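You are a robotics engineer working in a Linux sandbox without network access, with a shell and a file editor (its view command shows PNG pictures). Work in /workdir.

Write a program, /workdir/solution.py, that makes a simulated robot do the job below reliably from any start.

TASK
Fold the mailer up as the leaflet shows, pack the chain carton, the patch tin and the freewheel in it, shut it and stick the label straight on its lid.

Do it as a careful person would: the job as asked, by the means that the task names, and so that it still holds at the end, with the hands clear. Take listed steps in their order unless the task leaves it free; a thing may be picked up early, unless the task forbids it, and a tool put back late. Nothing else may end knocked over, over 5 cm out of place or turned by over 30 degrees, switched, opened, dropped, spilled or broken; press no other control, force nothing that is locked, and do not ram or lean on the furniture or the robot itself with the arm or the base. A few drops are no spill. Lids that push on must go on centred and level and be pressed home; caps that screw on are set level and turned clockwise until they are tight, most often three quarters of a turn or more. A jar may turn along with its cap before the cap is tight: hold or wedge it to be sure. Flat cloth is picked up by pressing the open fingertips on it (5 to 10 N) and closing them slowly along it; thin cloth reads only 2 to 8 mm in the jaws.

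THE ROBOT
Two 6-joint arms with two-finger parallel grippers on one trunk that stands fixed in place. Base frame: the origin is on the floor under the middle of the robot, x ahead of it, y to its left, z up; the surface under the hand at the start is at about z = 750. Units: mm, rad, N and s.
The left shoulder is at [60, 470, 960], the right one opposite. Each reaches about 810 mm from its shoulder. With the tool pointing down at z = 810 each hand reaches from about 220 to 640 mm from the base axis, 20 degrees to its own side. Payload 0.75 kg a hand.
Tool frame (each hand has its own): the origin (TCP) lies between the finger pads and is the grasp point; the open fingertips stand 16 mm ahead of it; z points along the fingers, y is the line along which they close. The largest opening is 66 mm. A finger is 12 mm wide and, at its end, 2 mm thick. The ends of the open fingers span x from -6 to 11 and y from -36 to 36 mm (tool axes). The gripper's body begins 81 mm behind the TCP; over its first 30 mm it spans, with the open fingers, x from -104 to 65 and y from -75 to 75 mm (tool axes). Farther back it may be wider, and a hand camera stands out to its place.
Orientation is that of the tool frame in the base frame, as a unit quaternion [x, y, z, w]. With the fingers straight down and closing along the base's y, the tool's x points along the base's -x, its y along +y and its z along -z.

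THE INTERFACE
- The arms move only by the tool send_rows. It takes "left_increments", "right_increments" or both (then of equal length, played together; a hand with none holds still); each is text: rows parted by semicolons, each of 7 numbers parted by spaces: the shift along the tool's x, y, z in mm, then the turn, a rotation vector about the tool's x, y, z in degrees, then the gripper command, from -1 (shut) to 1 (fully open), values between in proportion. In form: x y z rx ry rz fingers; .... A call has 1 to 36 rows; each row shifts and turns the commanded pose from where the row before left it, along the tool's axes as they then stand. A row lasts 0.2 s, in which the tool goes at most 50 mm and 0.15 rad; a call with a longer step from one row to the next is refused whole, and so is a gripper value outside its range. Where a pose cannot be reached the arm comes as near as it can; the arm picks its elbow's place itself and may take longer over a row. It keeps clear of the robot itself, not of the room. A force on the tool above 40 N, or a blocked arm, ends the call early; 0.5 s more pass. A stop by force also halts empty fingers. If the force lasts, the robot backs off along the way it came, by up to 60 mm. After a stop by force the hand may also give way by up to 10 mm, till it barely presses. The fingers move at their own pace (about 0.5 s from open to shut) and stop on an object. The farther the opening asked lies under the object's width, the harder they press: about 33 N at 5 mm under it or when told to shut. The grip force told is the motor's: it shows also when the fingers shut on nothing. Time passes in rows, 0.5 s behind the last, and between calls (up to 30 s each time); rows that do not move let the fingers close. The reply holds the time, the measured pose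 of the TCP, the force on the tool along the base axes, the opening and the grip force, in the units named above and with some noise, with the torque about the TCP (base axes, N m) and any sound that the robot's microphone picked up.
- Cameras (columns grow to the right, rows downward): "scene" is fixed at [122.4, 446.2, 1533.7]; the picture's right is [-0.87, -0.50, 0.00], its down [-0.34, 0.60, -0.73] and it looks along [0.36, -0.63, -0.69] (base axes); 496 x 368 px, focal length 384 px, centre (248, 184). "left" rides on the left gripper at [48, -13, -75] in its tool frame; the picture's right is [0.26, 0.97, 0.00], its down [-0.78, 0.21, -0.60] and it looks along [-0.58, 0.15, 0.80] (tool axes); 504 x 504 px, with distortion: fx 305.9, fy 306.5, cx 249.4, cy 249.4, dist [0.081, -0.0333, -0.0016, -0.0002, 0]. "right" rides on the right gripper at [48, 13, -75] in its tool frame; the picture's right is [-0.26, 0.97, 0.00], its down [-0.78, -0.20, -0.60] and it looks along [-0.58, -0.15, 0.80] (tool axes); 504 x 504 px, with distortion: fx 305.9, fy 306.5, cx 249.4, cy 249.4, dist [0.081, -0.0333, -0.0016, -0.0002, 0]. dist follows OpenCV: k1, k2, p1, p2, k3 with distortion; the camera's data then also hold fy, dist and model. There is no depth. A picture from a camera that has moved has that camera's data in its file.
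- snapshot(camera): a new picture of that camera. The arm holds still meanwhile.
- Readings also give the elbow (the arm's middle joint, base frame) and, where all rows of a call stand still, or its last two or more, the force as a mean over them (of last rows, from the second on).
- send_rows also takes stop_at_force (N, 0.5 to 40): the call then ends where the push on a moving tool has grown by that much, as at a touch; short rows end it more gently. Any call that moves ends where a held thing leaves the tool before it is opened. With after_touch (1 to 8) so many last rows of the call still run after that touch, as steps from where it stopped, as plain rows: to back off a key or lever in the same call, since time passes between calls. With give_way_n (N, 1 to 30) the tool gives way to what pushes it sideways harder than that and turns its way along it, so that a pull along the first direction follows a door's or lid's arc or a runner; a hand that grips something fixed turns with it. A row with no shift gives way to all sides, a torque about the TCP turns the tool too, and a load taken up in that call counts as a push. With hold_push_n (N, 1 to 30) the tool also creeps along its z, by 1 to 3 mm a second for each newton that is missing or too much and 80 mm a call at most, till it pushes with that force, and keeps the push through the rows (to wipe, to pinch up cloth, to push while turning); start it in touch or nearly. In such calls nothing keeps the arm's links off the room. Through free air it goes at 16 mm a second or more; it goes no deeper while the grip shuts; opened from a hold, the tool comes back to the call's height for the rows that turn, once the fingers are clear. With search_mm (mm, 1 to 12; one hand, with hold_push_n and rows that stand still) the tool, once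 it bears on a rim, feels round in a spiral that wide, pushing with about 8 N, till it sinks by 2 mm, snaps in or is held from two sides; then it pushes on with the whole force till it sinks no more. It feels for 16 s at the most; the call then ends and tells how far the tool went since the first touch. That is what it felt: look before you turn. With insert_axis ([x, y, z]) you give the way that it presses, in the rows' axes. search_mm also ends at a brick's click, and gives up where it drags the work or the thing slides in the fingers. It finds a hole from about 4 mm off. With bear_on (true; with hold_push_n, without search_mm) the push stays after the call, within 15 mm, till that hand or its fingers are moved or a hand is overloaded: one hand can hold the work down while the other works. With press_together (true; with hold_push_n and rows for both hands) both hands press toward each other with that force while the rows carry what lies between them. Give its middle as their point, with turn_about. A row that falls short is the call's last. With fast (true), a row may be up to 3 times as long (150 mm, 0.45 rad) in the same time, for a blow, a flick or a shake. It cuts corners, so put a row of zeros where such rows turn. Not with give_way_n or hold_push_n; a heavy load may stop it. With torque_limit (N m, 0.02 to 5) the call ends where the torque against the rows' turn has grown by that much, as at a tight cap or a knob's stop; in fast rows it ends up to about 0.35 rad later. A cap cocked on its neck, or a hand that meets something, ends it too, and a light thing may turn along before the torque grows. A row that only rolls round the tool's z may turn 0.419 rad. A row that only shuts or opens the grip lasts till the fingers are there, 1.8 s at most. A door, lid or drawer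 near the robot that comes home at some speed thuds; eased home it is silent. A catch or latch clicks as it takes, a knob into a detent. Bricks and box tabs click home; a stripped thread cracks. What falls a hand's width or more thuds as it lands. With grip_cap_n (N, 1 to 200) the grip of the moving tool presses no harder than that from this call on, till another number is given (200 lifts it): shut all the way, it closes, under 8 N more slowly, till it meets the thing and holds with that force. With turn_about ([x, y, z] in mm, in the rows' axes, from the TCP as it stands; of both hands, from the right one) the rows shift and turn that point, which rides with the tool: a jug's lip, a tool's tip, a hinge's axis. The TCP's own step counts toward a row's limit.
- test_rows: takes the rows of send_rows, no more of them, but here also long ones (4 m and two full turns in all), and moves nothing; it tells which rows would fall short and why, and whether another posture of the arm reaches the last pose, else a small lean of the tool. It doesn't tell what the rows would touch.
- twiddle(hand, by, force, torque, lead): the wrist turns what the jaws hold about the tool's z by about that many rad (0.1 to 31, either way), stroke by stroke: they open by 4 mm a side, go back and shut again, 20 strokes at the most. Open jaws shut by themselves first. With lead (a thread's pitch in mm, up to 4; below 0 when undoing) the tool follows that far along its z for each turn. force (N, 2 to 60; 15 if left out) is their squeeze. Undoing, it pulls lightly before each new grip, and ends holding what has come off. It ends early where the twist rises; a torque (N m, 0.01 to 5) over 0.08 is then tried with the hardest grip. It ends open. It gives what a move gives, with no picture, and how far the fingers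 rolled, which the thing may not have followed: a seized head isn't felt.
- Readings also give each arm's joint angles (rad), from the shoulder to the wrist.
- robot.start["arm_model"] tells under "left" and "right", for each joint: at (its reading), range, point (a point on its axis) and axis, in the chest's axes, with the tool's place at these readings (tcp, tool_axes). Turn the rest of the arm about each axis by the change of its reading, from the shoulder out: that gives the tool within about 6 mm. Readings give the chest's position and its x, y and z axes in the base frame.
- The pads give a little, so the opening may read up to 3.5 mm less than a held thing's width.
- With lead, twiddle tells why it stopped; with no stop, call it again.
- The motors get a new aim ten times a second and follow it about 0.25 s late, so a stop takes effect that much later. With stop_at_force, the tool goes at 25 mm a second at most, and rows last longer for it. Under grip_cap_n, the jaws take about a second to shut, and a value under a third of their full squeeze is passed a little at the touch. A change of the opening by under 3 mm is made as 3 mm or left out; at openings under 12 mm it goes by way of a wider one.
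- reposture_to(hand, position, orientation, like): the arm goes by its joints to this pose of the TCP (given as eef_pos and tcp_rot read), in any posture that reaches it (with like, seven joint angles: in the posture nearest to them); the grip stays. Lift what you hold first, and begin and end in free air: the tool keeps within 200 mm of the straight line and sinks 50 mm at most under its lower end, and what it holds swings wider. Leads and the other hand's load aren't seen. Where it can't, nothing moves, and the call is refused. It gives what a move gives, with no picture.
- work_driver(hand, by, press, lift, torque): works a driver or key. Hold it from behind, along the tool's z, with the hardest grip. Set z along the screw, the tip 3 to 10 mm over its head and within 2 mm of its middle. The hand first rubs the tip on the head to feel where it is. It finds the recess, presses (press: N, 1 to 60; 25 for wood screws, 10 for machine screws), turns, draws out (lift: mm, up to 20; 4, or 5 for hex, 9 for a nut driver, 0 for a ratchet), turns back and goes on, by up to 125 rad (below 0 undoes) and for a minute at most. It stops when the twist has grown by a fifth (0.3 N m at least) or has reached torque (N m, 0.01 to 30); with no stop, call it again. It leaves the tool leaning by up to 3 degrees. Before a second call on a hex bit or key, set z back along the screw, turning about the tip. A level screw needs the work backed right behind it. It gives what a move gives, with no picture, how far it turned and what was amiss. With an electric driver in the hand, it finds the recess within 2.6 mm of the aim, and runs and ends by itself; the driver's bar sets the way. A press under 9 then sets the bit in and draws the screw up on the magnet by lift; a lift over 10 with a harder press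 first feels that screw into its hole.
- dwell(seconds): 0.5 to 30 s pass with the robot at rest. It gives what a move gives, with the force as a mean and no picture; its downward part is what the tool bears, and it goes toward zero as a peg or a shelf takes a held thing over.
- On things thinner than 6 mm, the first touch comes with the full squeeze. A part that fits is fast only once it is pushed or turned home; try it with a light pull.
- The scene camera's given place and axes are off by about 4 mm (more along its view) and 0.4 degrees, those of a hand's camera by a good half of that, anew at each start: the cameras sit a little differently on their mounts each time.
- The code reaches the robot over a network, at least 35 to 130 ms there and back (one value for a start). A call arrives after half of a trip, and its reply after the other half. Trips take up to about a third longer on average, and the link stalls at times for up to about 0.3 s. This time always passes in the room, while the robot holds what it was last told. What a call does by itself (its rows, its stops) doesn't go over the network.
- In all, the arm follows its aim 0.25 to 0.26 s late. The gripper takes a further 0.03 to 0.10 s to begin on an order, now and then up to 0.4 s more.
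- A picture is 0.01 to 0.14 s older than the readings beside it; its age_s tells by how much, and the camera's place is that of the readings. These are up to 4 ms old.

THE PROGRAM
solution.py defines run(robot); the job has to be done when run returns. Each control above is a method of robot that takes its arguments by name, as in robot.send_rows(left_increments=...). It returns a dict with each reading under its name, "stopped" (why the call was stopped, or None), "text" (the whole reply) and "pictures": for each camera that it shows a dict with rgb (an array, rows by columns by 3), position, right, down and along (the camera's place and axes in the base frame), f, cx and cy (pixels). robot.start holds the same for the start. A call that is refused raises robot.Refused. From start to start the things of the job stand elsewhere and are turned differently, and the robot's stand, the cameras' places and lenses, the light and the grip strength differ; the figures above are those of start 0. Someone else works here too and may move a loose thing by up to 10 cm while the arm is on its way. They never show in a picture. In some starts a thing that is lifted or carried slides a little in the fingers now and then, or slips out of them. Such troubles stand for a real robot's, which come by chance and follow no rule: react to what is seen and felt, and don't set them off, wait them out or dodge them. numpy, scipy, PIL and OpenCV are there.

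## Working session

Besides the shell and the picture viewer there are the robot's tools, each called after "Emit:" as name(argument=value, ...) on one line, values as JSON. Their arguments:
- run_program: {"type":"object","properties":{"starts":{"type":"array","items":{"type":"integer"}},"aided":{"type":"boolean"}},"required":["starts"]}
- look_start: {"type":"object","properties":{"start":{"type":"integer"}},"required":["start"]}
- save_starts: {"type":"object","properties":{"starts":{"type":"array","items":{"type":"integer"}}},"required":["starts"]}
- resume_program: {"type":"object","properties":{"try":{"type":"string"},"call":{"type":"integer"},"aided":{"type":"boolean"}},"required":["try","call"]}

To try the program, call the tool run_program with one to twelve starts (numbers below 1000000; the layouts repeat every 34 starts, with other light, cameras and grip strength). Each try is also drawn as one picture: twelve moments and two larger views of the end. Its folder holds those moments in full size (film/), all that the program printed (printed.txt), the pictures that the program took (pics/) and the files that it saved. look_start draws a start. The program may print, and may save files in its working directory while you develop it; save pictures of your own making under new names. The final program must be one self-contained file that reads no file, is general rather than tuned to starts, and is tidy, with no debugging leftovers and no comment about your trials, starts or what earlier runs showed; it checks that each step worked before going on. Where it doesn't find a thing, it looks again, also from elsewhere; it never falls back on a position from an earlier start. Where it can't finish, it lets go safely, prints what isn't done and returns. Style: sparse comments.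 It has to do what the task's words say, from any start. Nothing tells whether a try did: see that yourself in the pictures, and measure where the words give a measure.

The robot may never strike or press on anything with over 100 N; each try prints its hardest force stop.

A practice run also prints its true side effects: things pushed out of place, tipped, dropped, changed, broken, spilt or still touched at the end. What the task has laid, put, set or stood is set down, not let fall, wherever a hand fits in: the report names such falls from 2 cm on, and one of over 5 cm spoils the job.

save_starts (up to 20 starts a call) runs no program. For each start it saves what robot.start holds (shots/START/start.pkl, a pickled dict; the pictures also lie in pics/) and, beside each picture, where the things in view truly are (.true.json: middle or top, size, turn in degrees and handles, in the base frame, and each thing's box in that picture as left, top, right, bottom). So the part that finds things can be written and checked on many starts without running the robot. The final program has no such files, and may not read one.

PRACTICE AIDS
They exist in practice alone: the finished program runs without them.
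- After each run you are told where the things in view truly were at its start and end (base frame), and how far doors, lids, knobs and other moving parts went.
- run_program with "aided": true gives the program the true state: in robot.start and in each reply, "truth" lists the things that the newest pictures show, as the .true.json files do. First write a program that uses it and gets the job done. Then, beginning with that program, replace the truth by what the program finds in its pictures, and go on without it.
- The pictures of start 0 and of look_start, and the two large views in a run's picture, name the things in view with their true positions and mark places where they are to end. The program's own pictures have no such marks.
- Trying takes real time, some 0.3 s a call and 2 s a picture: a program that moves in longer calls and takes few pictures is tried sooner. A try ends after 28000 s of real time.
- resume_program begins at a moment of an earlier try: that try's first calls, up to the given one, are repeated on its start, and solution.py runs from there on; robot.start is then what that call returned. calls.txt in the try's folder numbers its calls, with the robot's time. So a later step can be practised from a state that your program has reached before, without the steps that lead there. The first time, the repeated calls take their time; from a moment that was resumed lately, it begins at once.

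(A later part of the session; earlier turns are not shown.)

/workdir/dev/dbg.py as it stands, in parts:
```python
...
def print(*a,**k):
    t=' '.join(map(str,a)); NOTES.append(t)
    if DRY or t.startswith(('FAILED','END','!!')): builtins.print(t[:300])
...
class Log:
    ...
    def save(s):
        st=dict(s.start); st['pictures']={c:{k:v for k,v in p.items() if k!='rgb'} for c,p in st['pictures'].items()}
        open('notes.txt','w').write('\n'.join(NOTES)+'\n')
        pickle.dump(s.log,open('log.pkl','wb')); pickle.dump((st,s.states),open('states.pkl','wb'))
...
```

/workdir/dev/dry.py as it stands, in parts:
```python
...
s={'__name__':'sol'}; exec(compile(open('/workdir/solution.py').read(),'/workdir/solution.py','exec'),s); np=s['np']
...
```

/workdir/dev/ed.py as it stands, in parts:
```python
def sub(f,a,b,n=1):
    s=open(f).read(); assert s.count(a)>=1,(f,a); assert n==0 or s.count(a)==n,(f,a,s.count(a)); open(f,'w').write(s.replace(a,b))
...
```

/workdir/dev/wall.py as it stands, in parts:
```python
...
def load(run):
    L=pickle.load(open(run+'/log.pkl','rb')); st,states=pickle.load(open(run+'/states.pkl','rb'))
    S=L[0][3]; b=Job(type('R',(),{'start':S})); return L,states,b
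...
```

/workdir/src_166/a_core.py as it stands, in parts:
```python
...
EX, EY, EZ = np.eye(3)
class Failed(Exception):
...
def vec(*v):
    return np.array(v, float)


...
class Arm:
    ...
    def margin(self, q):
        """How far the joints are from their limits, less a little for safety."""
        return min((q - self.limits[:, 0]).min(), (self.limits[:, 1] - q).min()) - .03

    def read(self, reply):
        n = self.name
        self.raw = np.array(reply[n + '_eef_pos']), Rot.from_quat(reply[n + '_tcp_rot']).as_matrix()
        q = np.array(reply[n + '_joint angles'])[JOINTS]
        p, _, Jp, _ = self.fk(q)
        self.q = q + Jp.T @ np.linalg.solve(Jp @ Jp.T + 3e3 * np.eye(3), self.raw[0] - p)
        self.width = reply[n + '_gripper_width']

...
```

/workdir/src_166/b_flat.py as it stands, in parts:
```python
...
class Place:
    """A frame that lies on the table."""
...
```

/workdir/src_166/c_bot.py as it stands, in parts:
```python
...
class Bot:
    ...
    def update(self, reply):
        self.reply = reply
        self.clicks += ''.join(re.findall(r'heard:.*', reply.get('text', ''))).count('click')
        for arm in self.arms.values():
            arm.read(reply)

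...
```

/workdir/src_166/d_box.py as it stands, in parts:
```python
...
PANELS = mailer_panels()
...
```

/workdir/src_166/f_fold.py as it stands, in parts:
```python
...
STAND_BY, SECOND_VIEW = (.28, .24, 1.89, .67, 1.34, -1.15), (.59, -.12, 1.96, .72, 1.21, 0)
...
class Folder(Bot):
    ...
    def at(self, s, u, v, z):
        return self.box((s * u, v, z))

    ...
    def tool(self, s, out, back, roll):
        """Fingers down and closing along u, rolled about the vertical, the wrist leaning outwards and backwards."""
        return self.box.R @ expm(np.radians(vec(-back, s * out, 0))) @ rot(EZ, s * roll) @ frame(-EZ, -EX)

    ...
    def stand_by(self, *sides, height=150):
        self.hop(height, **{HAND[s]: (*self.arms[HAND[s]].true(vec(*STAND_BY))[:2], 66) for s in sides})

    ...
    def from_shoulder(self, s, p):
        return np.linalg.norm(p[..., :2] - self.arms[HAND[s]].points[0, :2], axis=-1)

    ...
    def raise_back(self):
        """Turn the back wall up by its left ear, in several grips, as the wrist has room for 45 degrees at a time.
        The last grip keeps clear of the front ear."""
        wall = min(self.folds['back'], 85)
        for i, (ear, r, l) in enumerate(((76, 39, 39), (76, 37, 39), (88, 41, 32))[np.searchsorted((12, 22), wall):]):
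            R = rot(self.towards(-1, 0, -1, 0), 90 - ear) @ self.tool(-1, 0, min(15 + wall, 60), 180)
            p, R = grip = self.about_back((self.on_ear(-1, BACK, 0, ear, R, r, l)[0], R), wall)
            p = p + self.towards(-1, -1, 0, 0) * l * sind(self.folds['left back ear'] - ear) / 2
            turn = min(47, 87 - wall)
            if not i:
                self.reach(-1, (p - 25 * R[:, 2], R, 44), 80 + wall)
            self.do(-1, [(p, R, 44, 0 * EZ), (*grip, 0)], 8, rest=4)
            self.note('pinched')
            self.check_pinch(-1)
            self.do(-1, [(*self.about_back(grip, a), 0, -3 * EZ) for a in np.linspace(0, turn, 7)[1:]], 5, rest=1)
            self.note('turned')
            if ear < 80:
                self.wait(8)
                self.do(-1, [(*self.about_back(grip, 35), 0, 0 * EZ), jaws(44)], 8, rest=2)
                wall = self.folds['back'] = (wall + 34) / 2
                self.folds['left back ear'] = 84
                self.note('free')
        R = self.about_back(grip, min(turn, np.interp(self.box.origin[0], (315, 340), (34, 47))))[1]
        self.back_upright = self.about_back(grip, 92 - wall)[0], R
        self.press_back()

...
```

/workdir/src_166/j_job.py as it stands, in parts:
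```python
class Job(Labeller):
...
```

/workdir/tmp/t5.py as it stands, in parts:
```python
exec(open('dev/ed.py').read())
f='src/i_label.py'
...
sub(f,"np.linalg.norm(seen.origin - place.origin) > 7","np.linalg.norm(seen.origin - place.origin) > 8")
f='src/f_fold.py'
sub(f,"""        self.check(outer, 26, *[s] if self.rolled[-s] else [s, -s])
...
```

```bash
cd /workdir && sed -n '/^class Arm/,$p' src/a_core.py | head -150; sed -n '/^def fit_box\|^def fit_mailer\|^class Edges/,$p' src/e_eye.py | head -120
```

```text
class Arm:
    """Kinematics of one arm. Poses are those of the point between the fingertips."""
    STIFFNESS = vec(150, 320, 330, 50, 115, 30) * 1000

    def __init__(self, name, start):
        self.name = name
        m = start['arm_model'][name]
        self.at = np.array(m['at'])[JOINTS]
        self.limits = np.array(m['range'])[JOINTS]
        self.axes = np.array([unit(m['axis'][j]) for j in JOINTS])
        self.points = np.array(m['point'])[JOINTS] + vec(0, 0, round(start['chest position'][2]))
        self.tcp = np.array(m['tcp']) + vec(0, 0, round(start['chest position'][2]))
        self.tool = Rot.from_matrix(np.array(m['tool_axes']).T).as_matrix()
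        self.offset = np.zeros(6)
        self.mount = np.zeros(6)
        self.balance = np.ones(3)
        self.read(start)
        self.opening = 66.0
        self.settle()

    def settle(self):
        """Take the measured pose as the commanded one."""
        self.cmd, self.push = self.raw, np.zeros(3)
        self.goal = self.q.copy()
        self.lag = np.zeros(6)

    def stall(self):
        """Take it that the command has stopped short where the arm is."""
        self.goal = self.q.copy()
        self.cmd = self.fk(self.q - self.lag)[:2]

    def fk(self, q):
        R, t = np.eye(3), np.zeros(3)
        axes, points = np.empty((6, 3)), np.empty((6, 3))
        for j in range(6):
            axes[j], points[j] = R @ self.axes[j], R @ self.points[j] + t
            Q = expm(axes[j] * (q[j] - self.at[j]))
            R, t = Q @ R, Q @ (t - points[j]) + points[j]
        p = R @ self.tcp + t
        return p, R @ self.tool, cross(axes, p - points).T, axes.T

    def true(self, q):
        p, R, Jp, Jr = self.fk(q + self.offset)
        return p + R @ TIP, R, Jp + cross(Jr.T, R @ TIP).T, Jr

    def ik(self, p, R, q):
        q = q.copy()
        for _ in range(40):
            p0, R0, Jp, Jr = self.true(q)
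            e = np.r_[p - p0, 200 * logm(R @ R0.T)]
            if np.abs(e).max() < .02:
                break
            J = np.vstack([Jp, 200 * Jr])
            d = np.linalg.solve(J.T @ J + np.eye(6), J.T @ e)
            q += d * min(1, .3 / np.abs(d).max())
        return q, np.abs(e).max()

    def posture(self, p, R):
        """Joint angles for a pose, with the elbow up and the wrist unflipped; None if out of reach."""
        for roll in (0, 2, -2):
            q, miss = self.ik(p, R, vec(np.arctan2(*(p - self.points[0])[1::-1]), .4, 1.3, 0, 1.2, roll))
            if q[4] < 0:
                q[3:] = q[3] + np.pi, -q[4], q[5] + np.pi
            q[3:] = (q[3:] + np.pi) % (2 * np.pi) - np.pi
            if miss < 1 and self.margin(q) > 0:
                return q
        return None

    def margin(self, q):
        """How far the joints are from their limits, less a little for safety."""
        return min((q - self.limits[:, 0]).min(), (self.limits[:, 1] - q).min()) - .03

    def read(self, reply):
        n = self.name
        self.raw = np.array(reply[n + '_eef_pos']), Rot.from_quat(reply[n + '_tcp_rot']).as_matrix()
        q = np.array(reply[n + '_joint angles'])[JOINTS]
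        p, _, Jp, _ = self.fk(q)
        self.q = q + Jp.T @ np.linalg.solve(Jp @ Jp.T + 3e3 * np.eye(3), self.raw[0] - p)
        self.width = reply[n + '_gripper_width']

    @property
    def pose(self):
        return self.true(self.q)[:2]

    @property
    def aim(self):
        return self.true(self.goal)[:2]

    def friction(self, q):
        """How far the joints rest off their command after turning up and after turning down."""
        p, R = self.fk(q)[:2]
        reach = np.linalg.norm((p - 200 * R[:, 2] - self.points[1])[:2]) - 450
        return vec(-2.5, -11 + .028 * reach, -8, -2, 0, -3) / 1000, vec(2.5, 27 + .075 * reach, 7.5, 2, 7, 3) / 1000

    def trim(self, gain):
        """Put a miss in free air down to the command, so that the next row makes up for it."""
        p0, R0 = self.fk(self.goal)[:2]
        p1, R1 = self.fk(self.goal + gain * (self.q - self.goal))[:2]
        self.cmd = self.cmd[0] + p1 - p0, R1 @ R0.T @ self.cmd[1]

    def row(self, q, opening, push):
        """One row towards joint angles q, leading each joint by its friction and by what it takes to push."""
        lo, hi = self.friction(q)
        self.lag = np.clip(self.lag - (q - self.goal) * (hi - lo) / .004, lo, hi)
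        self.goal, self.opening, self.push = q, opening, push
        p1, R1 = self.fk(q - self.lag + push @ self.true(q)[2] / self.STIFFNESS)[:2]
        p0, R0 = self.cmd
        shift, turn = R0.T @ (p1 - p0), logm(R0.T @ R1)
        shift *= min(1, 49.5 / max(np.linalg.norm(shift), 1e-9))
        turn *= min(1, .148 / max(np.linalg.norm(turn), 1e-9))
        row = np.round(np.r_[shift, np.degrees(turn), opening / 33 - 1], 3)
        self.cmd = p0 + R0 @ row[:3], R0 @ expm(np.radians(row[3:6]))
        return ' '.join('%.3f' % x for x in row)


def camera_pose(pic):
    R = np.column_stack([pic['right'], pic['down'], pic['along']])
    return np.array(pic['position'], float), Rot.from_matrix(R).as_matrix()


def project(pic, X, pose):
    c = (np.asarray(X, float) - pose[0]) @ pose[1]
    z = np.maximum(c[..., 2], 1e-3)
    x, y = c[..., 0] / z, c[..., 1] / z
    if 'dist' in pic:
        k1, k2, p1, p2, k3 = pic['dist']
        r2 = np.minimum(x * x + y * y, 2.0)
        k = 1 + k1 * r2 + k2 * r2 ** 2 + k3 * r2 ** 3
        x, y = x * k + 2 * p1 * x * y + p2 * (r2 + 2 * x * x), y * k + p1 * (r2 + 2 * y * y) + 2 * p2 * x * y
    return np.clip(np.stack([pic['f'] * x + pic['cx'], pic.get('fy', pic['f']) * y + pic['cy']], -1), -9999, 9999)


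def sample(img, px):
    px = px.astype(np.float32)
    shape = px.shape[:-1]
    px = px.reshape(shape[0], -1, 2)
    return cv2.remap(img, px[..., 0], px[..., 1], cv2.INTER_LINEAR).reshape(shape + img.shape[2:])


def nudge(pose, x):
    return pose[0] + x[:3], expm(x[3:6]) @ pose[1]
class Edges:
    """Scores how well an outline in the room lies on the edges in a view."""

    def __init__(self, view, blur=1.0):
        self.pic, self.pose = view.pic, view.pose
        blue, warmth = view.logs[..., 2], view.logs[..., 0] - view.logs[..., 2]
        hand = ((warmth < .2) & (blue < np.log(105))).astype(np.uint8)
        kernel = np.ones((7, 7), np.uint8)
        hand = cv2.dilate(cv2.morphologyEx(hand, cv2.MORPH_OPEN, kernel), kernel)
        self.usable = (view.free * (1 - hand)).astype(np.float32)
        slopes = [g for x in (blue, 1.5 * warmth) for g in np.gradient(cv2.GaussianBlur(x, (0, 0), blur))]
        self.slopes = np.dstack(slopes) * blur ** .7

    def score(self, points, along):
        """For arrays (candidate, point, xyz), the score of each point."""
        px = project(self.pic, points, self.pose)
        t = project(self.pic, points + along, self.pose) - px
        t /= np.linalg.norm(t, axis=-1, keepdims=True) + 1e-9
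        tx, ty = t[..., 0], t[..., 1]
        blue_y, blue_x, warm_y, warm_x = np.moveaxis(sample(self.slopes, px), -1, 0)
        across = np.hypot(blue_y * tx - blue_x * ty, warm_y * tx - warm_x * ty)
        lengthwise = np.hypot(blue_y * ty + blue_x * tx, warm_y * ty + warm_x * tx)
        return (across / (across + 2 * lengthwise + .03) - .25) * sample(self.usable, px)


def fit_place(edges, place, folds, names, reach, turn, step):
    """The mailer's best place within a reach and a turn of the given one, and the mean score of the edges in view."""
    k = int(reach / step)
    shifts = np.c_[grid(*[np.arange(-k, k + 1) * step] * 2).reshape(-1, 2), np.zeros((2 * k + 1) ** 2)]
    outlines = []
    for e in edges:
        points, along, seen = visible_edges(e.pose[0], place, folds, names)
        outlines.append((e, points[seen] - place.origin, along[seen]))
    best = -np.inf, place, 0
    for a in np.arange(-int(turn / step * 2), int(turn / step * 2) + 1) * step / 2:
        R = rot(EZ, a).T
        scores = np.hstack([e.score(place.origin + shifts[:, None] + points @ R, along @ R)
                            for e, points, along in outlines])
        i = scores.sum(1).argmax()
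        if scores[i].sum() > best[0]:
            total, count = scores[i].sum(), (scores[i] != 0).sum()
            best = total, Place(*(place.xyt + [*shifts[i, :2], np.radians(a)])), total / (count + 10)
    return best[1:]


def outline_score(edges, place, folds):
    """How much of the mailer's outline shows in the views; lines that fall together in a picture count once."""
    total = 0
    for e in edges:
        points, along, seen = visible_edges(e.pose[0], place, folds, PANELS)
        points, along = np.vstack([(points + along * d)[seen] for d in (-2, 0, 2)]), np.vstack([along[seen]] * 3)
        cells = project(e.pic, points, e.pose) // 3 @ [1, 20000]
        _, cell, count = np.unique(cells, return_inverse=True, return_counts=True)
        total += (e.score(points[None], along)[0] / count[cell]).sum()
    return total


def track(views, place, folds, loose, reach):
    """Fit the mailer's place and its loose folds, starting from what is expected. Gives both and a score."""
    coarse, rough, fine = ([Edges(view, blur) for view in views] for blur in (4, 2, 1))
    firm = [name for name in PANELS if not any(name in carried_by(other) for other in loose)]
    if reach > 12:
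        place = fit_place(coarse, place, folds, firm, reach, 30, 6)[0]
    place = fit_place(rough, place, folds, firm, 12, 6, 3)[0]
    place = fit_place(fine, place, folds, firm, 3, 1.5, 1)[0]
    found = dict(folds)
    for edges in (rough, rough, fine):
        for name in filter(loose.__contains__, PANELS):
            angles = found[name] + np.arange(-3, 4) if edges is fine else np.arange(*FOLD_RANGES[name.split()[-1]], 3)
            scores = [outline_score(edges, place, {**found, name: a}) - min(abs(a - folds[name]) / 5, 4)
                      for a in angles]
            found[name] = angles[np.argmax(scores)]
    place, score = fit_place(fine, place, found, PANELS, 2, 1, .5)
    return place, found, score
```

```bash
cd /workdir && sed -n 200,218p runs/166_start342/calls.txt | tr '\n' ';'; grep -n "DRY" -l dev/*.py tmp/*.py; cat dev/dry.py | head -40; python - <<'E'
from PIL import Image
n=('244_right','262_right','263_left')
im=Image.new('RGB',(1512,504))
for i,x in enumerate(n): im.paste(Image.open('/workdir/runs/166_start342/pics/%s.png'%x).convert('RGB'),(i%3*504,i//3*504))
im.resize((1260,420)).save('/workdir/tmp/m.png')
E
```

```text
200 607.3 s send_rows;201 607.4 s snapshot;202 607.5 s snapshot;203 613.6 s send_rows;204 615.6 s send_rows;205 620.1 s send_rows;206 622.5 s send_rows;207 625.7 s send_rows;208 634.2 s dwell;209 636.0 s send_rows;210 638.8 s send_rows;211 642.0 s send_rows;212 650.6 s dwell;213 652.4 s send_rows;214 654.7 s send_rows;215 657.1 s send_rows;216 662.3 s send_rows;217 663.9 s send_rows;218 664.0 s snapshot;dev/dbg.py
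dev/dry.py
dev/dry0.py
dev/e20.py
dev/e27.py
dev/e29.py
dev/e31.py
dev/e33.py
dev/e34.py
dev/e35.py
dev/e36.py
dev/e38.py
dev/e43.py
dev/e47.py
dev/e52.py
dev/e53.py
dev/e59.py
tmp/sol097.py
# kinematic dry run of solution.py: reach, slab, table and hand-hand clearance
import sys,io,contextlib,traceback
g={}; exec(open('/workdir/dev/geo.py').read(),g)
s={'__name__':'sol'}; exec(compile(open('/workdir/solution.py').read(),'/workdir/solution.py','exec'),s); np=s['np']
seen={}; RP=[]
def play(self,paths,options=None):
    where=[f.lineno for f in traceback.extract_stack() if f.filename.endswith('solution.py') and f.name not in ('move','go','swing','hop','do','reach','sense','stand_by','check')][-1]
    stack=[f.name for f in traceback.extract_stack()]; where=(where,[f.lineno for f in traceback.extract_stack() if f.name=='run'][-1])
    for i in range(max(map(len,paths.values()))):
        for h,p in paths.items():
            a=self.arms[h]; q,a.opening,a.push=p[min(i,len(p)-1)]; a.goal=a.q=q.copy(); a.width=max(a.opening,2.6)
        o=g['clear'](getattr(self,'box',None) or g['Place'](2000,0,0),self.folds,**{h:(*a.pose,a.opening) for h,a in self.arms.items()})
        for k,d in o.items():
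            if (k[1]=='table' or k[1] in g['PANELS']) and ((k[0][2]=='f' and (k[1]=='table' or 'reach' not in stack or k[0][0] not in [h[0] for h in paths] or i<9)) or d>(1 if k[0][2]=='f' else 6)): continue
            if ':' in k[1] and d>12: continue
            seen.setdefault(where,{})[k]=min(d,seen.get(where,{}).get(k,99))
        RP.append((where,*self.arms['right'].pose,self.arms['right'].opening))
    return None
s['Bot'].play=play; s['DRY']=s['Place'](float(sys.argv[2]),float(sys.argv[3]),np.radians(float(sys.argv[4]) if len(sys.argv)>4 else -90)) if len(sys.argv)>3 else True; s['Log'].save=lambda self:None
S=g['start'](int(sys.argv[1]) if len(sys.argv)>1 else 19)
import json,glob
for f in glob.glob('/workdir/shots/%d/pics/*scene.true.json'%(int(sys.argv[1]) if len(sys.argv)>1 else 19)):
    t=json.load(open(f)); TR=t if isinstance(t,list) else [v for v in t.values() if isinstance(v,list)][0]
if not s['RESUME']: S['truth']=TR
class Fake:
    start=dict(S); Refused=Exception
    def __getattr__(self,n): return lambda **k: dict(S)
if s['RESUME']: Fake.start={'pictures':{}}; s['RESUME']['start']['pictures']=S['pictures']
s['Bot'].update=lambda self,r:None
buf=io.StringIO()
try:
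  with contextlib.redirect_stdout(buf): s['run'](Fake())
except Exception as e: print('EXC',repr(e),traceback.extract_tb(e.__traceback__)[-1][1:3])
for l in buf.getvalue().split('\n'):
    if 'FAILED' in l or 'DRY' in l: print(l)
L=open('/workdir/solution.py').read().split('\n')
done=set()
for w,o in seen.items():
  key=g['fmt'](dict(sorted(o.items(),key=lambda x:x[1])[:3]))
  if key not in done: done.add(key); print('DRY',L[w[1]-1].strip()[:44],'|',L[w[0]-1].strip()[:34],'->',g['fmt'](dict(sorted(o.items(),key=lambda x:x[1])[:3])))
```

View /workdir/tmp/m.png

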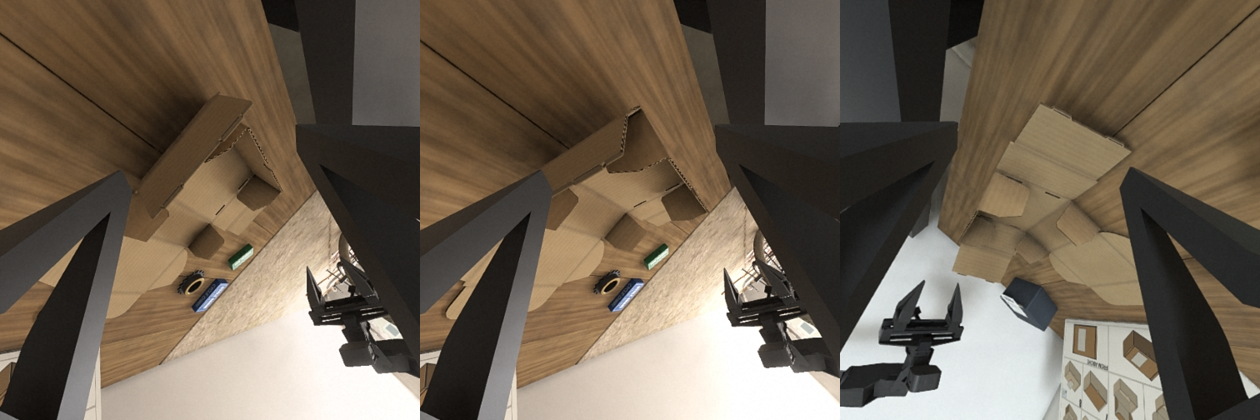

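```bash
cd /workdir && cat > solution.py <<'E'
import numpy as np
from PIL import Image
def run(robot):
    r=robot.start
    for k in ('left_eef_pos','left_gripper_width','left_force','left_joint angles','right_eef_pos','right_force'): print(k,r[k])
    ims=[]; T={}
    for c in ('scene','left','right'):
        s=robot.snapshot(camera=c); im=s['pictures'][c]['rgb']; ims.append(np.pad(im,((0,504-im.shape[0]),(0,0),(0,0))))
        T.update({t['name']:t for t in s['truth']})
    print({n:(round(t['now']) if 'now' in t else (t['centre'],t['yaw'],t['tilt'])) for n,t in T.items() if 'mailer' in n})
    Image.fromarray(np.hstack(ims)).save('look.png')
E
```

```text
(no output)
```

Emit:
resume_program(try="166_start342", call=212, aided=true)

```text
start 342: the program crashed; ended at 651 s after 3 calls; force stops 0; side effects: spares box is still touched; spares box left back ear is still touched; picture: runs/167_start342/film.png
truly, at the start (base frame, mm): mailer middle [324.0, -147.0, 751.0], turned -121.0 degrees; chain carton middle [341.0, 189.0, 759.0], turned 117.0 degrees; mailer inside top [328.0, -149.0, 753.0], turned -121.0 degrees; patch tin middle [461.0, 279.0, 758.0], turned 153.0 degrees; freewheel middle [591.0, 78.0, 758.0], turned -110.0 degrees; label middle [531.0, -399.0, 825.0], turned -118.0 degrees; mailer left front ear middle [308.0, -3.0, 751.0], turned to -0.0 degrees (shut 90.0, open 0.0); mailer left inner wall middle [423.0, 20.0, 751.0], turned to 0.0 degrees (shut 90.0, open 0.0); mailer left wall top middle [406.0, -9.0, 751.0], turned to 0.0 degrees (shut 90.0, open 0.0); mailer left outer wall middle [388.0, -39.0, 751.0], turned to -0.0 degrees (shut 90.0, open 0.0); mailer back wall middle [400.0, -192.0, 751.0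], turned to -0.0 degrees (shut 90.0, open 0.0); mailer right back ear middle [340.0, -290.0, 751.0], turned to 0.0 degrees (shut 90.0, open 0.0); mailer right outer wall middle [260.0, -254.0, 751.0], turned to -0.0 degrees (shut 90.0, open 0.0); mailer lid middle [474.0, -236.0, 751.0], turned to -0.0 degrees (shut 90.0, open 0.0); mailer right lid wing middle [421.0, -326.0, 751.0], turned to 0.0 degrees (shut 90.0, open 0.0); mailer right wall top middle [242.0, -284.0, 751.0], turned to 0.0 degrees (shut 90.0, open 0.0)
truly, at the end (base frame, mm): mailer middle [355.0, -32.0, 751.0], turned -92.0 degrees; chain carton middle [592.0, 298.0, 759.0], turned 1.0 degrees; mailer inside top [359.0, -32.0, 753.0], turned -92.0 degrees; patch tin middle [461.0, 279.0, 758.0], turned 153.0 degrees; freewheel middle [557.0, 164.0, 758.0], turned -106.0 degrees; label middle [531.0, -399.0, 825.0], turned -118.0 degrees; mailer left back ear middle [409.0, 62.0, 790.0], turned to 76.1 degrees (shut 90.0, open 0.0); mailer right front ear middle [319.0, -122.0, 783.0], turned to 87.3 degrees (shut 90.0, open 0.0); mailer right outer wall middle [351.0, -146.0, 775.0], turned to 48.4 degrees (shut 90.0, open 0.0); mailer right back ear middle [402.0, -119.0, 790.0], turned to 101.7 degrees (shut 90.0, open 0.0); mailer left front ear middle [326.0, 59.0, 783.0], turned to 90.4 degrees (shut 90.0, open 0.0); mailer left outer wall middle [360.0, 93.0, 752.0], turned to 0.2 degrees (shut 90.0, open 0.0); mailer front wall middle [298.0, -29.0, 783.0], turned to 87.5 degrees (shut 90.0, open 0.0); mailer left wall top middle [362.0, 128.0, 752.0], turned to -0.1 degrees (shut 90.0, open 0.0); mailer left lid wing middle [474.0, 69.0, 855.0], turned to 0.2 degrees (shut 90.0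, open 0.0); mailer back wall middle [427.0, -35.0, 779.0], turned to 60.8 degrees (shut 90.0, open 0.0)
truly, parts that move: mailer left front ear turns from 90 (shut) to 0 (open) degrees: -0 at the start, -52.8 to 152 on the way, 90.4 at the end; mailer left inner wall turns from 90 (shut) to 0 (open) degrees: 0 at the start, 0 to 0.1 on the way, 0 at the end; mailer left wall top turns from 90 (shut) to 0 (open) degrees: 0 at the start, -0.1 to 0 on the way, -0.1 at the end; mailer left outer wall turns from 90 (shut) to 0 (open) degrees: -0 at the start, -0 to 0.5 on the way, 0.2 at the end; mailer back wall turns from 90 (shut) to 0 (open) degrees: -0 at the start, -0.1 to 60.8 on the way, 60.8 at the end; mailer right back ear turns from 90 (shut) to 0 (open) degrees: 0 at the start, -0.1 to 172 on the way, 101.7 at the end; mailer right outer wall turns from 90 (shut) to 0 (open) degrees: -0 at the start, -0 to 90.9 on the way, 48.4 at the end; mailer lid turns from 90 (shut) to 0 (open) degrees: -0 at the start, -0 to 0.1 on the way, 0 at the end
left_eef_pos [405.0, 88.3, 810.4]
left_gripper_width 1.8
left_force [3.5, -2.2, 1.3]
left_joint angles [0.953, 0.545, 0.0, 1.777, -0.733, 0.466, -1.693]
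right_eef_pos [349.5, -85.1, 767.7]
right_force [1.8, 1.5, 16.2]
Traceback (most recent call last):
  File "solution.py", line 10, in run
    print({n:(round(t['now']) if 'now' in t else (t['centre'],t['yaw'],t['tilt'])) for n,t in T.items() if 'mailer' in n})
                                                  ~^^^^^^^^^^
KeyError: 'centre'
```

```bash
cd /workdir && cat > tmp/sweep.py <<'E'
import builtins,glob,pickle,sys,traceback
src=''.join(open(f).read() for f in sorted(glob.glob('/workdir/src/*.py'))); exec(src)
P=builtins.print
class R: pass
class Dry(Job):
    def play(s,paths,options=None):
        for h,p in paths.items():
            a=s.arms[h]
            for q,w,f in p:
                s.worst=min(s.worst,(a.margin(q),h,int(np.argmin(np.minimum(q-a.limits[:,0],a.limits[:,1]-q))),s.tag)); s.bend=min(s.bend,q[4])
            a.goal,a.opening,a.push=p[-1]; a.q=a.goal.copy(); a.width=max(a.opening,2.6)
    def note(s,t): s.tag=t; s.trail.append(t)
    def wait(s,t): pass
    def sense(s,*sides,**k):
        s.stand_by(*sides,height=k.get('height',150)); return []
def make(run):
    st,states=pickle.load(open(run+'/states.pkl','rb')); S=states[max(states)]
    for p in st['pictures'].values(): p['rgb']=np.full((504,504,3),40,np.uint8)
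    r=R(); r.start=st; b=Dry(r)
    for h,a in b.arms.items():
        a.offset=S['arms'][h]['offset']; a.goal=a.q=vec(*STAND_BY); a.trim=lambda g:None
    return b
def attempt(b,x,y,t,f,folds={}):
    b.box=Place(x,y,np.radians(t-90)); b.folds={**dict.fromkeys(PANELS,0.),'left back ear':92,'right outer':48,**folds}; b.worst=(9,); b.bend=9; b.tag='start'; b.trail=[]
    for a in b.arms.values(): a.goal=a.q=vec(*STAND_BY); a.opening=66; a.push=0*EZ
    try: f(b); return None
    except Failed as e: return e
if __name__=='__main__':
  for run in sorted(glob.glob('runs/144_*'))[::3]:
    b=make(run); P(run,np.round(b.arms['left'].offset,2))
    for x in (320,335,345,355,362):
        o=''
        for y,t in ((-45,-5),(-32,-2),(-32,4),(-10,-5),(-10,5),(25,0)):
            e=attempt(b,x,y,t,Dry.raise_back); o+=' | %-17s'%('FAIL@%d %s'%(len(b.trail),b.tag) if e else '%.2f j%d %s'%(b.worst[0],b.worst[2],b.worst[3]))
        P(x,o)
  P(b.arms['left'].limits.T)
E
time python tmp/sweep.py
```

```text
runs/144_start319 [-0.01  0.   -0.01  0.02  0.01  0.01]
320  | 0.14 j1 free      | 0.24 j1 free      | 0.31 j1 free      | 0.27 j5 free      | 0.38 j5 free      | 0.25 j5 free     
335  | 0.06 j1 free      | 0.18 j1 free      | 0.27 j1 free      | 0.22 j1 free      | 0.34 j1 free      | 0.25 j5 free     
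345  | FAIL@6 free       | 0.14 j1 free      | 0.23 j1 free      | 0.18 j1 free      | 0.32 j1 free      | 0.25 j5 free     
355  | FAIL@6 free       | 0.09 j1 free      | 0.20 j1 free      | 0.14 j1 free      | 0.28 j1 free      | 0.25 j5 free     
362  | FAIL@0 start      | 0.04 j1 free      | 0.17 j1 free      | 0.10 j1 free      | 0.26 j1 free      | 0.25 j5 free     
runs/144_start332 [-0.01  0.    0.    0.02 -0.01  0.04]
320  | 0.14 j1 free      | 0.24 j1 free      | 0.31 j1 free      | 0.24 j5 free      | 0.36 j5 free      | 0.23 j5 free     
335  | 0.05 j1 free      | 0.18 j1 free      | 0.27 j1 free      | 0.22 j1 free      | 0.34 j1 free      | 0.22 j5 free     
345  | FAIL@6 free       | 0.14 j1 free      | 0.23 j1 free      | 0.18 j1 free      | 0.31 j1 free      | 0.22 j5 free     
355  | FAIL@6 free       | 0.08 j1 free      | 0.20 j1 free      | 0.14 j1 free      | 0.28 j1 free      | 0.22 j5 free     
362  | FAIL@0 start      | 0.04 j1 free      | 0.17 j1 free      | 0.10 j1 free      | 0.26 j1 free      | 0.22 j5 free     
runs/144_start335 [ 0.02  0.   -0.   -0.04 -0.01  0.03]
320  | 0.14 j1 free      | 0.24 j1 free      | 0.31 j1 free      | 0.25 j5 free      | 0.37 j5 free      | 0.24 j5 free     
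335  | 0.06 j1 free      | 0.18 j1 free      | 0.27 j1 free      | 0.22 j1 free      | 0.34 j1 free      | 0.24 j5 free     
345  | FAIL@6 free       | 0.14 j1 free      | 0.24 j1 free      | 0.18 j1 free      | 0.32 j1 free      | 0.23 j5 free     
355  | FAIL@6 free       | 0.09 j1 free      | 0.20 j1 free      | 0.14 j1 free      | 0.28 j1 free      | 0.23 j5 free     
362  | FAIL@0 start      | 0.04 j1 free      | 0.17 j1 free      | 0.10 j1 free      | 0.26 j1 free      | 0.23 j5 free     
runs/144_start338 [ 0.01 -0.    0.   -0.02 -0.   -0.05]
320  | 0.13 j1 free      | 0.23 j1 free      | 0.31 j1 free      | 0.27 j1 free      | 0.38 j1 free      | 0.31 j5 free     
335  | 0.05 j1 free      | 0.18 j1 free      | 0.26 j1 free      | 0.22 j1 free      | 0.34 j1 free      | 0.31 j5 free     
345  | FAIL@6 free       | 0.14 j1 free      | 0.23 j1 free      | 0.18 j1 free      | 0.31 j1 free      | 0.31 j5 free     
355  | FAIL@6 free       | 0.08 j1 free      | 0.19 j1 free      | 0.13 j1 free      | 0.28 j1 free      | 0.31 j5 free     
362  | FAIL@0 start      | 0.03 j1 free      | 0.16 j1 free      | 0.10 j1 free      | 0.26 j1 free      | 0.29 j1 free     
[[-3.05433 -1.81514  0.03491 -3.05433 -1.8326  -3.05433]
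 [ 3.05433  1.22173  3.10669  3.05433  2.19911  3.05433]]
real	0m7.557s
user	0m7.491s
sys	0m0.141s
```

```bash
cd /workdir && cat > tmp/sw2.py <<'E'
exec(open('tmp/sweep.py').read().split("if __name__")[0])
b=make('runs/144_start319')
for x,y,t in ((345,-45,-5),(355,-45,-5),(355,-38,-2),(358,-36,-3),(355,-40,-4),(350,-34,-6)):
    e=attempt(b,x,y,t,Dry.raise_back); P(x,y,t,e,b.trail[-1:],b.worst)
E
python tmp/sw2.py; grep -h "spot\| pinched\| turned" runs/144_start3{30,34,35}/notes.txt | cut -c1-150 | tail -16
```

```text
345 -45 -5 the left hand cannot reach [431.  40. 793.] ['free'] (np.float64(0.1142742869351712), 'left', 1, 'start')
355 -45 -5 the left hand cannot reach [441.  40. 793.] ['free'] (np.float64(0.05734800031347212), 'left', 1, 'start')
355 -38 -2 None ['stop'] (np.float64(0.0465033451059276), 'left', 1, 'free')
358 -36 -3 None ['stop'] (np.float64(0.003429478769517963), 'left', 1, 'free')
355 -40 -4 the left hand cannot reach [440.  46. 793.] ['free'] (np.float64(0.10858739687418908), 'left', 1, 'start')
350 -34 -6 the left hand cannot reach [438.  49. 793.] ['free'] (np.float64(0.1131146042384226), 'left', 1, 'start')
226 pinched l [-92.1  80.2  43.4] e[-1.1  1.8  0.4] F[-15 -16   2] w2 [354 -24 751 y-92 t0] BW24 FW88 LBE89 LFE90 RBE102 RFE86 ROW48 
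227 turned l [-92.   41.8  48.9] e[-1.   0.8  3.1] F[7 3 3] w2 [354 -24 751 y-92 t0] BW70 FW88 LBE88 LFE90 RBE102 RFE86 ROW48 
29 room 685 392 -641 spot [348. -25. 750.] l [-461.4   24.1  319.1] e[-1.8 -0.8  2.1] F[ 5 10  2] w66 [322 -151 751 y-88 t0]  
223 pinched l [-98.9  95.6  30.7] e[-0.6  1.4 -3.7] F[13 13 -1] w2 [345 -30 751 y-88 t0] FW88 LBE76 RBE102 RFE84 ROW46 RWT2 stops so far: 1, the harde
224 turned l [-101.2   59.9   48.1] e[-3.   2.  -3.5] F[ 8  8 -4] w2 [344 -30 751 y-87 t0] FW88 LBE76 LFE90 RBE102 RFE84 ROW46 RWT2 stops so far: 1, t
227 pinched l [-100.3   82.2   45.5] e[-1.9  2.8  1.9] F[2 2 0] w2 [344 -30 753 y-87 t1] BW17 FW88 LBE76 RBE102 RFE84 ROW46 RWT2 stops so far: 1, the 
228 turned l [-100.8   44.4   48.4] e[-2.3  3.2  1.4] F[ 3  5 -1] w2 [344 -30 751 y-87 t0] FW88 LBE77 LFE90 RBE102 RFE84 ROW46 RWT2 stops so far: 1, t
231 pinched l [-92.8  80.8  42.5] e[-1.9  2.4 -0.5] F[-18 -14   2] w2 [344 -30 751 y-87 t0] BW25 FW88 LBE90 LFE90 RBE102 RFE84 ROW46 RWT2 stops so far
232 turned l [-92.9  43.9  46.5] e[-1.9  2.9  0.7] F[6 3 1] w2 [344 -30 751 y-87 t0] BW71 FW88 LBE89 LFE90 RBE102 RFE84 ROW46 RWT2 stops so far: 1, th
29 room 622 401 -641 spot [324. -25. 750.] l [-438.9  -53.9  319.1] e[-0.9 -1.8  1.3] F[ 1 10  2] w66 [308 -129 751 y-100 t0]  
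216 pinched l [-99.4  94.6  31.2] e[-1.2  0.4 -3.2] F[12 14  0] w2 [334 -32 751 y-90 t0] FW88 LBE76 RBE102 RFE86 RIW17 ROW48 
217 turned l [-101.6   59.6   49.2] e[-3.4  1.6 -2.3] F[ 9  9 -4] w2 [332 -31 751 y-89 t0] FW88 LBE75 LFE91 RBE102 RFE86 ROW48 
220 pinched l [-101.7   82.8   46.2] e[-3.3  3.3  2.6] F[-4 -4 -1] w2 [333 -31 752 y-89 t1] BW16 FW88 LBE76 RBE102 RFE86 ROW48 
221 turned l [-101.1   43.3   50.7] e[-2.7  2.1  3.7] F[4 3 2] w2 [333 -31 751 y-89 t0] FW88 LBE76 LFE91 RBE102 RFE86 ROW48 
224 pinched l [-93.5  81.   43.2] e[-2.5  2.5  0.2] F[-14 -13   2] w2 [333 -31 751 y-89 t0] BW24 FW88 LBE89 LFE91 RBE102 RFE86 ROW48 
225 turned l [-93.3  42.6  48.4] e[-2.3  1.6  2.6] F[4 3 0] w2 [333 -31 751 y-89 t0] BW71 FW88 LBE89 LFE91 RBE102 RFE86 ROW48 
```

```bash
cd /workdir && python - <<'E'
exec(open('dev/ed.py').read())
f='src/f_fold.py'
sub(f,'''        wall = min(self.folds['back'], 85)
''','''        wall = min(self.folds['back'], 85)
        most = np.interp(self.from_shoulder(-1, self.at(-1, 90, 85, 0)), (520, 553, 585), (60, 41, 26))
''')
sub(f,"self.tool(-1, 0, min(15 + wall, 60), 180)","self.tool(-1, 0, min(15 + wall, most), 180)")
E
cat > tmp/sw3.py <<'E'
exec(open('tmp/sweep.py').read().split("if __name__")[0])
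from multiprocessing import Pool
def roll_side(s,x): Job.roll_side(s,x); s.clicks=2
Dry.roll_side=roll_side
Dry.advantage=lambda s,v,f:-1
def look(s,c): raise Failed('LOOK')
Dry.look=look
def job(a):
    x,y,t=a; b=make('runs/144_start319'); out=[]; b.box=Place(x,y,np.radians(t-90)); b.spot=b.box; b.trail=[]; b.tag=''; b.bend=9
    b.arms['left'].opening=b.arms['right'].opening=66
    steps=[('fold_back_ear',1),('fold_back_ear',-1),('raise_front',),('overfold_front',),('fold_front_ear',-1),('fold_front_ear',1),('lift_side',1),('roll_right_side',),('lift_side',-1),('roll_left_side',),('bend_lid_back',),('shut',)]
    for n,*g in steps:
        b.worst=(9,); b.clicks=0; b.box=b.spot
        if n in('bend_lid_back','shut'): b.box=Place(np.clip(x,340,363),y,np.radians(t-90))
        try: getattr(b,n)(*g)
        except Failed as e:
            out.append('%s%s FAIL %s %s'%(n,g,traceback.extract_tb(e.__traceback__)[1].lineno,str(e)[4:40]))
            for arm in b.arms.values(): arm.goal=arm.q=vec(*STAND_BY); arm.opening=66; arm.push=0*EZ
            continue
        if b.worst[0]<.03: out.append('%s%s %.2f %s%d'%(n,g,b.worst[0],b.worst[1][0],b.worst[2]))
    return a,out
with Pool(8) as p:
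    for a,out in p.map(job,list(product((320,340,363),(-47,-25,12,32),(-6.5,6.5)))):
        if out: P(a,'; '.join(out))
E
time python tmp/sw3.py; nproc
```

```text
(320, -47, -6.5) fold_front_ear[1] 0.02 r5
(320, -47, 6.5) fold_front_ear[-1] 0.00 l5
(320, -25, -6.5) fold_front_ear[1] FAIL 1126 right hand cannot reach [ 234. -141.
(320, -25, 6.5) fold_front_ear[-1] 0.02 l5
(320, 12, -6.5) fold_front_ear[1] FAIL 1126 right hand cannot reach [ 234. -104.
(320, 32, -6.5) fold_front_ear[1] FAIL 1126 right hand cannot reach [234. -84. 8
(340, -47, -6.5) fold_back_ear[1] FAIL 1060 left hand cannot reach [421. -56. 76
(340, 12, -6.5) fold_front_ear[1] FAIL 1126 right hand cannot reach [ 254. -104.
(340, 32, -6.5) fold_front_ear[1] FAIL 1126 right hand cannot reach [254. -84. 8
(363, -47, -6.5) fold_back_ear[1] FAIL 1060 left hand cannot reach [444. -56. 86; fold_back_ear[-1] FAIL 1065 left hand cannot reach [451. -18. 76; roll_right_side[] FAIL 1351 left hand cannot reach [468.  46. 78
(363, -25, -6.5) fold_back_ear[1] FAIL 1060 left hand cannot reach [444. -34. 76
(363, 12, 6.5) fold_back_ear[-1] 0.02 r1
(363, 32, -6.5) fold_front_ear[1] 0.02 r5; shut[] FAIL 1544 right hand cannot reach [331.  48. 9
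(363, 32, 6.5) fold_back_ear[-1] FAIL 1060 right hand cannot reach [444.  41. 7
2
real	0m19.010s
user	0m37.105s
sys	0m0.364s
```

```bash
cd /workdir && sed -n 134,236p src/f_fold.py; cat src/*.py | sed -n '1351p;1544p'; grep -h " == " runs/144_*/notes.txt | python -c "
import sys,re,numpy as np
v=np.array([[int(x) for x in m.groups()] for l in sys.stdin for m in [re.search(r'\[(\d+) (-?\d+) \d+ y(-?\d+)',l)] if m])
print(len(v),np.percentile(v,[0,2,10,50,90,98,100],axis=0).T)"
```

```text
        self.note('pried')

    def stand_up(self, s, u, v, radius, lift, roll, grip):
        """Stand a flat panel upright by its outer edge and pinch it."""
        def beside(z):
            return self.finger(s, u + 8, v, z, self.tool(s, 8.5, 0, roll), 58)

        self.reach(s, beside(12), 80)
        self.pry(s, u, v, radius, lift, roll, 0)
        for _ in range(3):
            self.do(s, [(*beside(lift - 3), 0 * EZ)], 8)
            self.pry(s, u, v, radius, lift, roll, 9)
            p, R, _ = self.finger(s, u - .58 * radius, v, lift, self.tool(s, 16, 0, roll), 40)
            self.do(s, [(p, R, None, 0 * EZ), grip], 4, rest=4)
            self.note('stood')
            if self.arms[HAND[s]].width < 25:
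                self.do(s, [jaws(9), PAUSE, jaws(0)], rest=4, cap=200)
                if self.arms[HAND[s]].width > 1.2:
                    return
            self.do(s, [(self.at(s, u - 25, v, 75), None, 58), beside(70)], 15)
        raise Failed('the card does not come up')

    def stand_ear(self, s, end, lean):
        R = self.tool(s, 0, lean, 180)
        grip = self.on_ear(s, end, 0, 90, R)
        ear = self.folds[HAND[s] + (' back ear' if end == BACK else ' front ear')]
        if ear < 55:
            return self.stand_up(s, 142.5, end * 84, 52, 23, 165, grip)
        p = self.on_ear(s, end, 0, ear, R)[0]
        self.reach(s, (p + 45 * EZ, R, 50), 90)
        self.do(s, [(p,), (*grip, 0)], 8, rest=4)
        self.check_pinch(s)

    def fold_back_ear(self, s):
        self.hold(-s, 0, 82, (30, 13, -115))
        self.stand_ear(s, BACK, 0)
        self.hold(-s, 47, 20, (32, -1, -119))
        tips = (93, 32, 2), (80, 30, 5), (66, 22, 8), (57, 14, 8), (54, 8, 8)
        way = [self.finger(s, u, 84, z, self.tool(s, out, 0, 180), 36) for u, z, out in tips]
        self.do(s, way + [pushing(-6 * EZ)], 7)
        self.wait(6)
        self.note('pressed')
        self.do(s, [(*way[3], 0 * EZ), way[2], way[1], self.finger(s, 110, 84, 45, self.tool(s, 0, 0, 180), 66)], 15)
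        self.folds[HAND[s] + ' back ear'] = 102
        self.check(HAND[s] + ' back ear', 82, 1, -1, height=100)

    def on_ear(self, s, end, wall, ear, R, r=26, l=41):
        """The hand's place for a pinch r from the wall's crease and l from the ear's."""
        n = l * sind(ear)
        v, z = 56.5 + r * cosd(wall) - n * sind(wall), 1.3 + r * sind(wall) + n * cosd(wall)
        return self.at(s, 90 + l * cosd(ear), end * v, z) + 5 * R[:, 2], R

    def raise_front(self):
        """Swing the front wall up by its pinched ear, pushing down past halfway, and open the ear again."""
        self.hold(1, 20, -76, (35, 12, -112))
        self.stand_ear(-1, FRONT, -20)
        self.hold(1, 30, -25, (35, 10, -125))
        way = []
        for wall in range(10, 91, 10):
            R = self.tool(-1, 0, np.interp(wall, (0, 45, 60, 90), (-20, 25, 25, 0)), 180)
            up = np.interp(wall, (10, 25, 40, 60, 90), (2, 1, -2, -8, -10))
            inwards = np.interp(wall, (10, 40, 60, 90), (1, 4, 3, 0))
            way.append((*self.on_ear(-1, FRONT, wall, 90, R), 0, self.towards(-1, 0, inwards, up)))
        self.do(-1, way, 5)
        self.note('raise')
        self.do(-1, [(*self.on_ear(-1, FRONT, 90, ear, self.tool(-1, 0, 0, ear + 90)), 0, -9 * max(sind(ear), 0) * EZ)
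                     for ear in range(75, -46, -15)], 8)
        self.wait(2)
        self.do(-1, [jaws(50)], rest=2)
        self.folds.update({'front': 50, 'left front ear': -8})
        self.check('front', 33, 1, -1, height=120, also=['left front ear'])

    def overfold_front(self):
        """Card springs back, so the wall is held well past upright for a while."""
        def pose(wall, off=0):
            if wall < 90:
                v, z = -63 * cosd(wall) - np.interp(wall, (55, 90), (20, 3)), 63 * sind(wall) - 26
            else:
                v, z = -43 * cosd(wall) - 3 * sind(wall), 1.3 + 43 * sind(wall) - 3 * cosd(wall)
            lean = (np.interp(wall, (60, 97), x) for x in ((23, 31), (19, 12), (5, -89)))
            return self.at(-1, -9, v - 56.5 - off, z), self.tool(-1, *lean), 0

        self.hold(1, 55, 26, (25, 0, -85))
        start = np.clip(self.folds['front'], 48, 70)
        self.reach(-1, pose(start, 16), 100)
        angles = np.linspace(start, 156, 13)
        self.do(-1, [(*pose(a), self.towards(-1, 0, sind(a), cosd(a)) * a / 30) for a in angles], 6)
        self.wait(15)
        self.note('over')
        self.do(-1, [(*pose(a), 0 * EZ) for a in (139, 122, 105, 97)] + [(pose(70)[0],)], 10)
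        self.folds.update({'front': 90, 'left front ear': -12, 'right front ear': -24})
        self.check('front', 70, 1, -1, height=120, also=['left front ear', 'right front ear'])

    def fold_front_ear(self, s):
        def pose(ear):
            return self.on_ear(s, FRONT, 89, ear, self.tool(s, 0, 0, max(ear, -12) - 90), 38, 38)

        name = HAND[s] + ' front ear'
        self.hold(-s, 66, 23, (31, 7, -82))
        poses = [pose(ear) for ear in np.linspace(self.folds[name], 163, 12)]
        self.reach(s, (*poses[0], 46), 90)
        self.do(s, [jaws(0)], rest=4)
        self.check_pinch(s)
        self.raise_back()
            self.tuck()
331 [[319.  325.  342.  355.  365.  382.  388. ]
 [-40.  -39.  -35.  -28.  -23.  -18.2 -13. ]
 [-94.  -93.  -92.  -90.  -87.  -83.  -76. ]]
```

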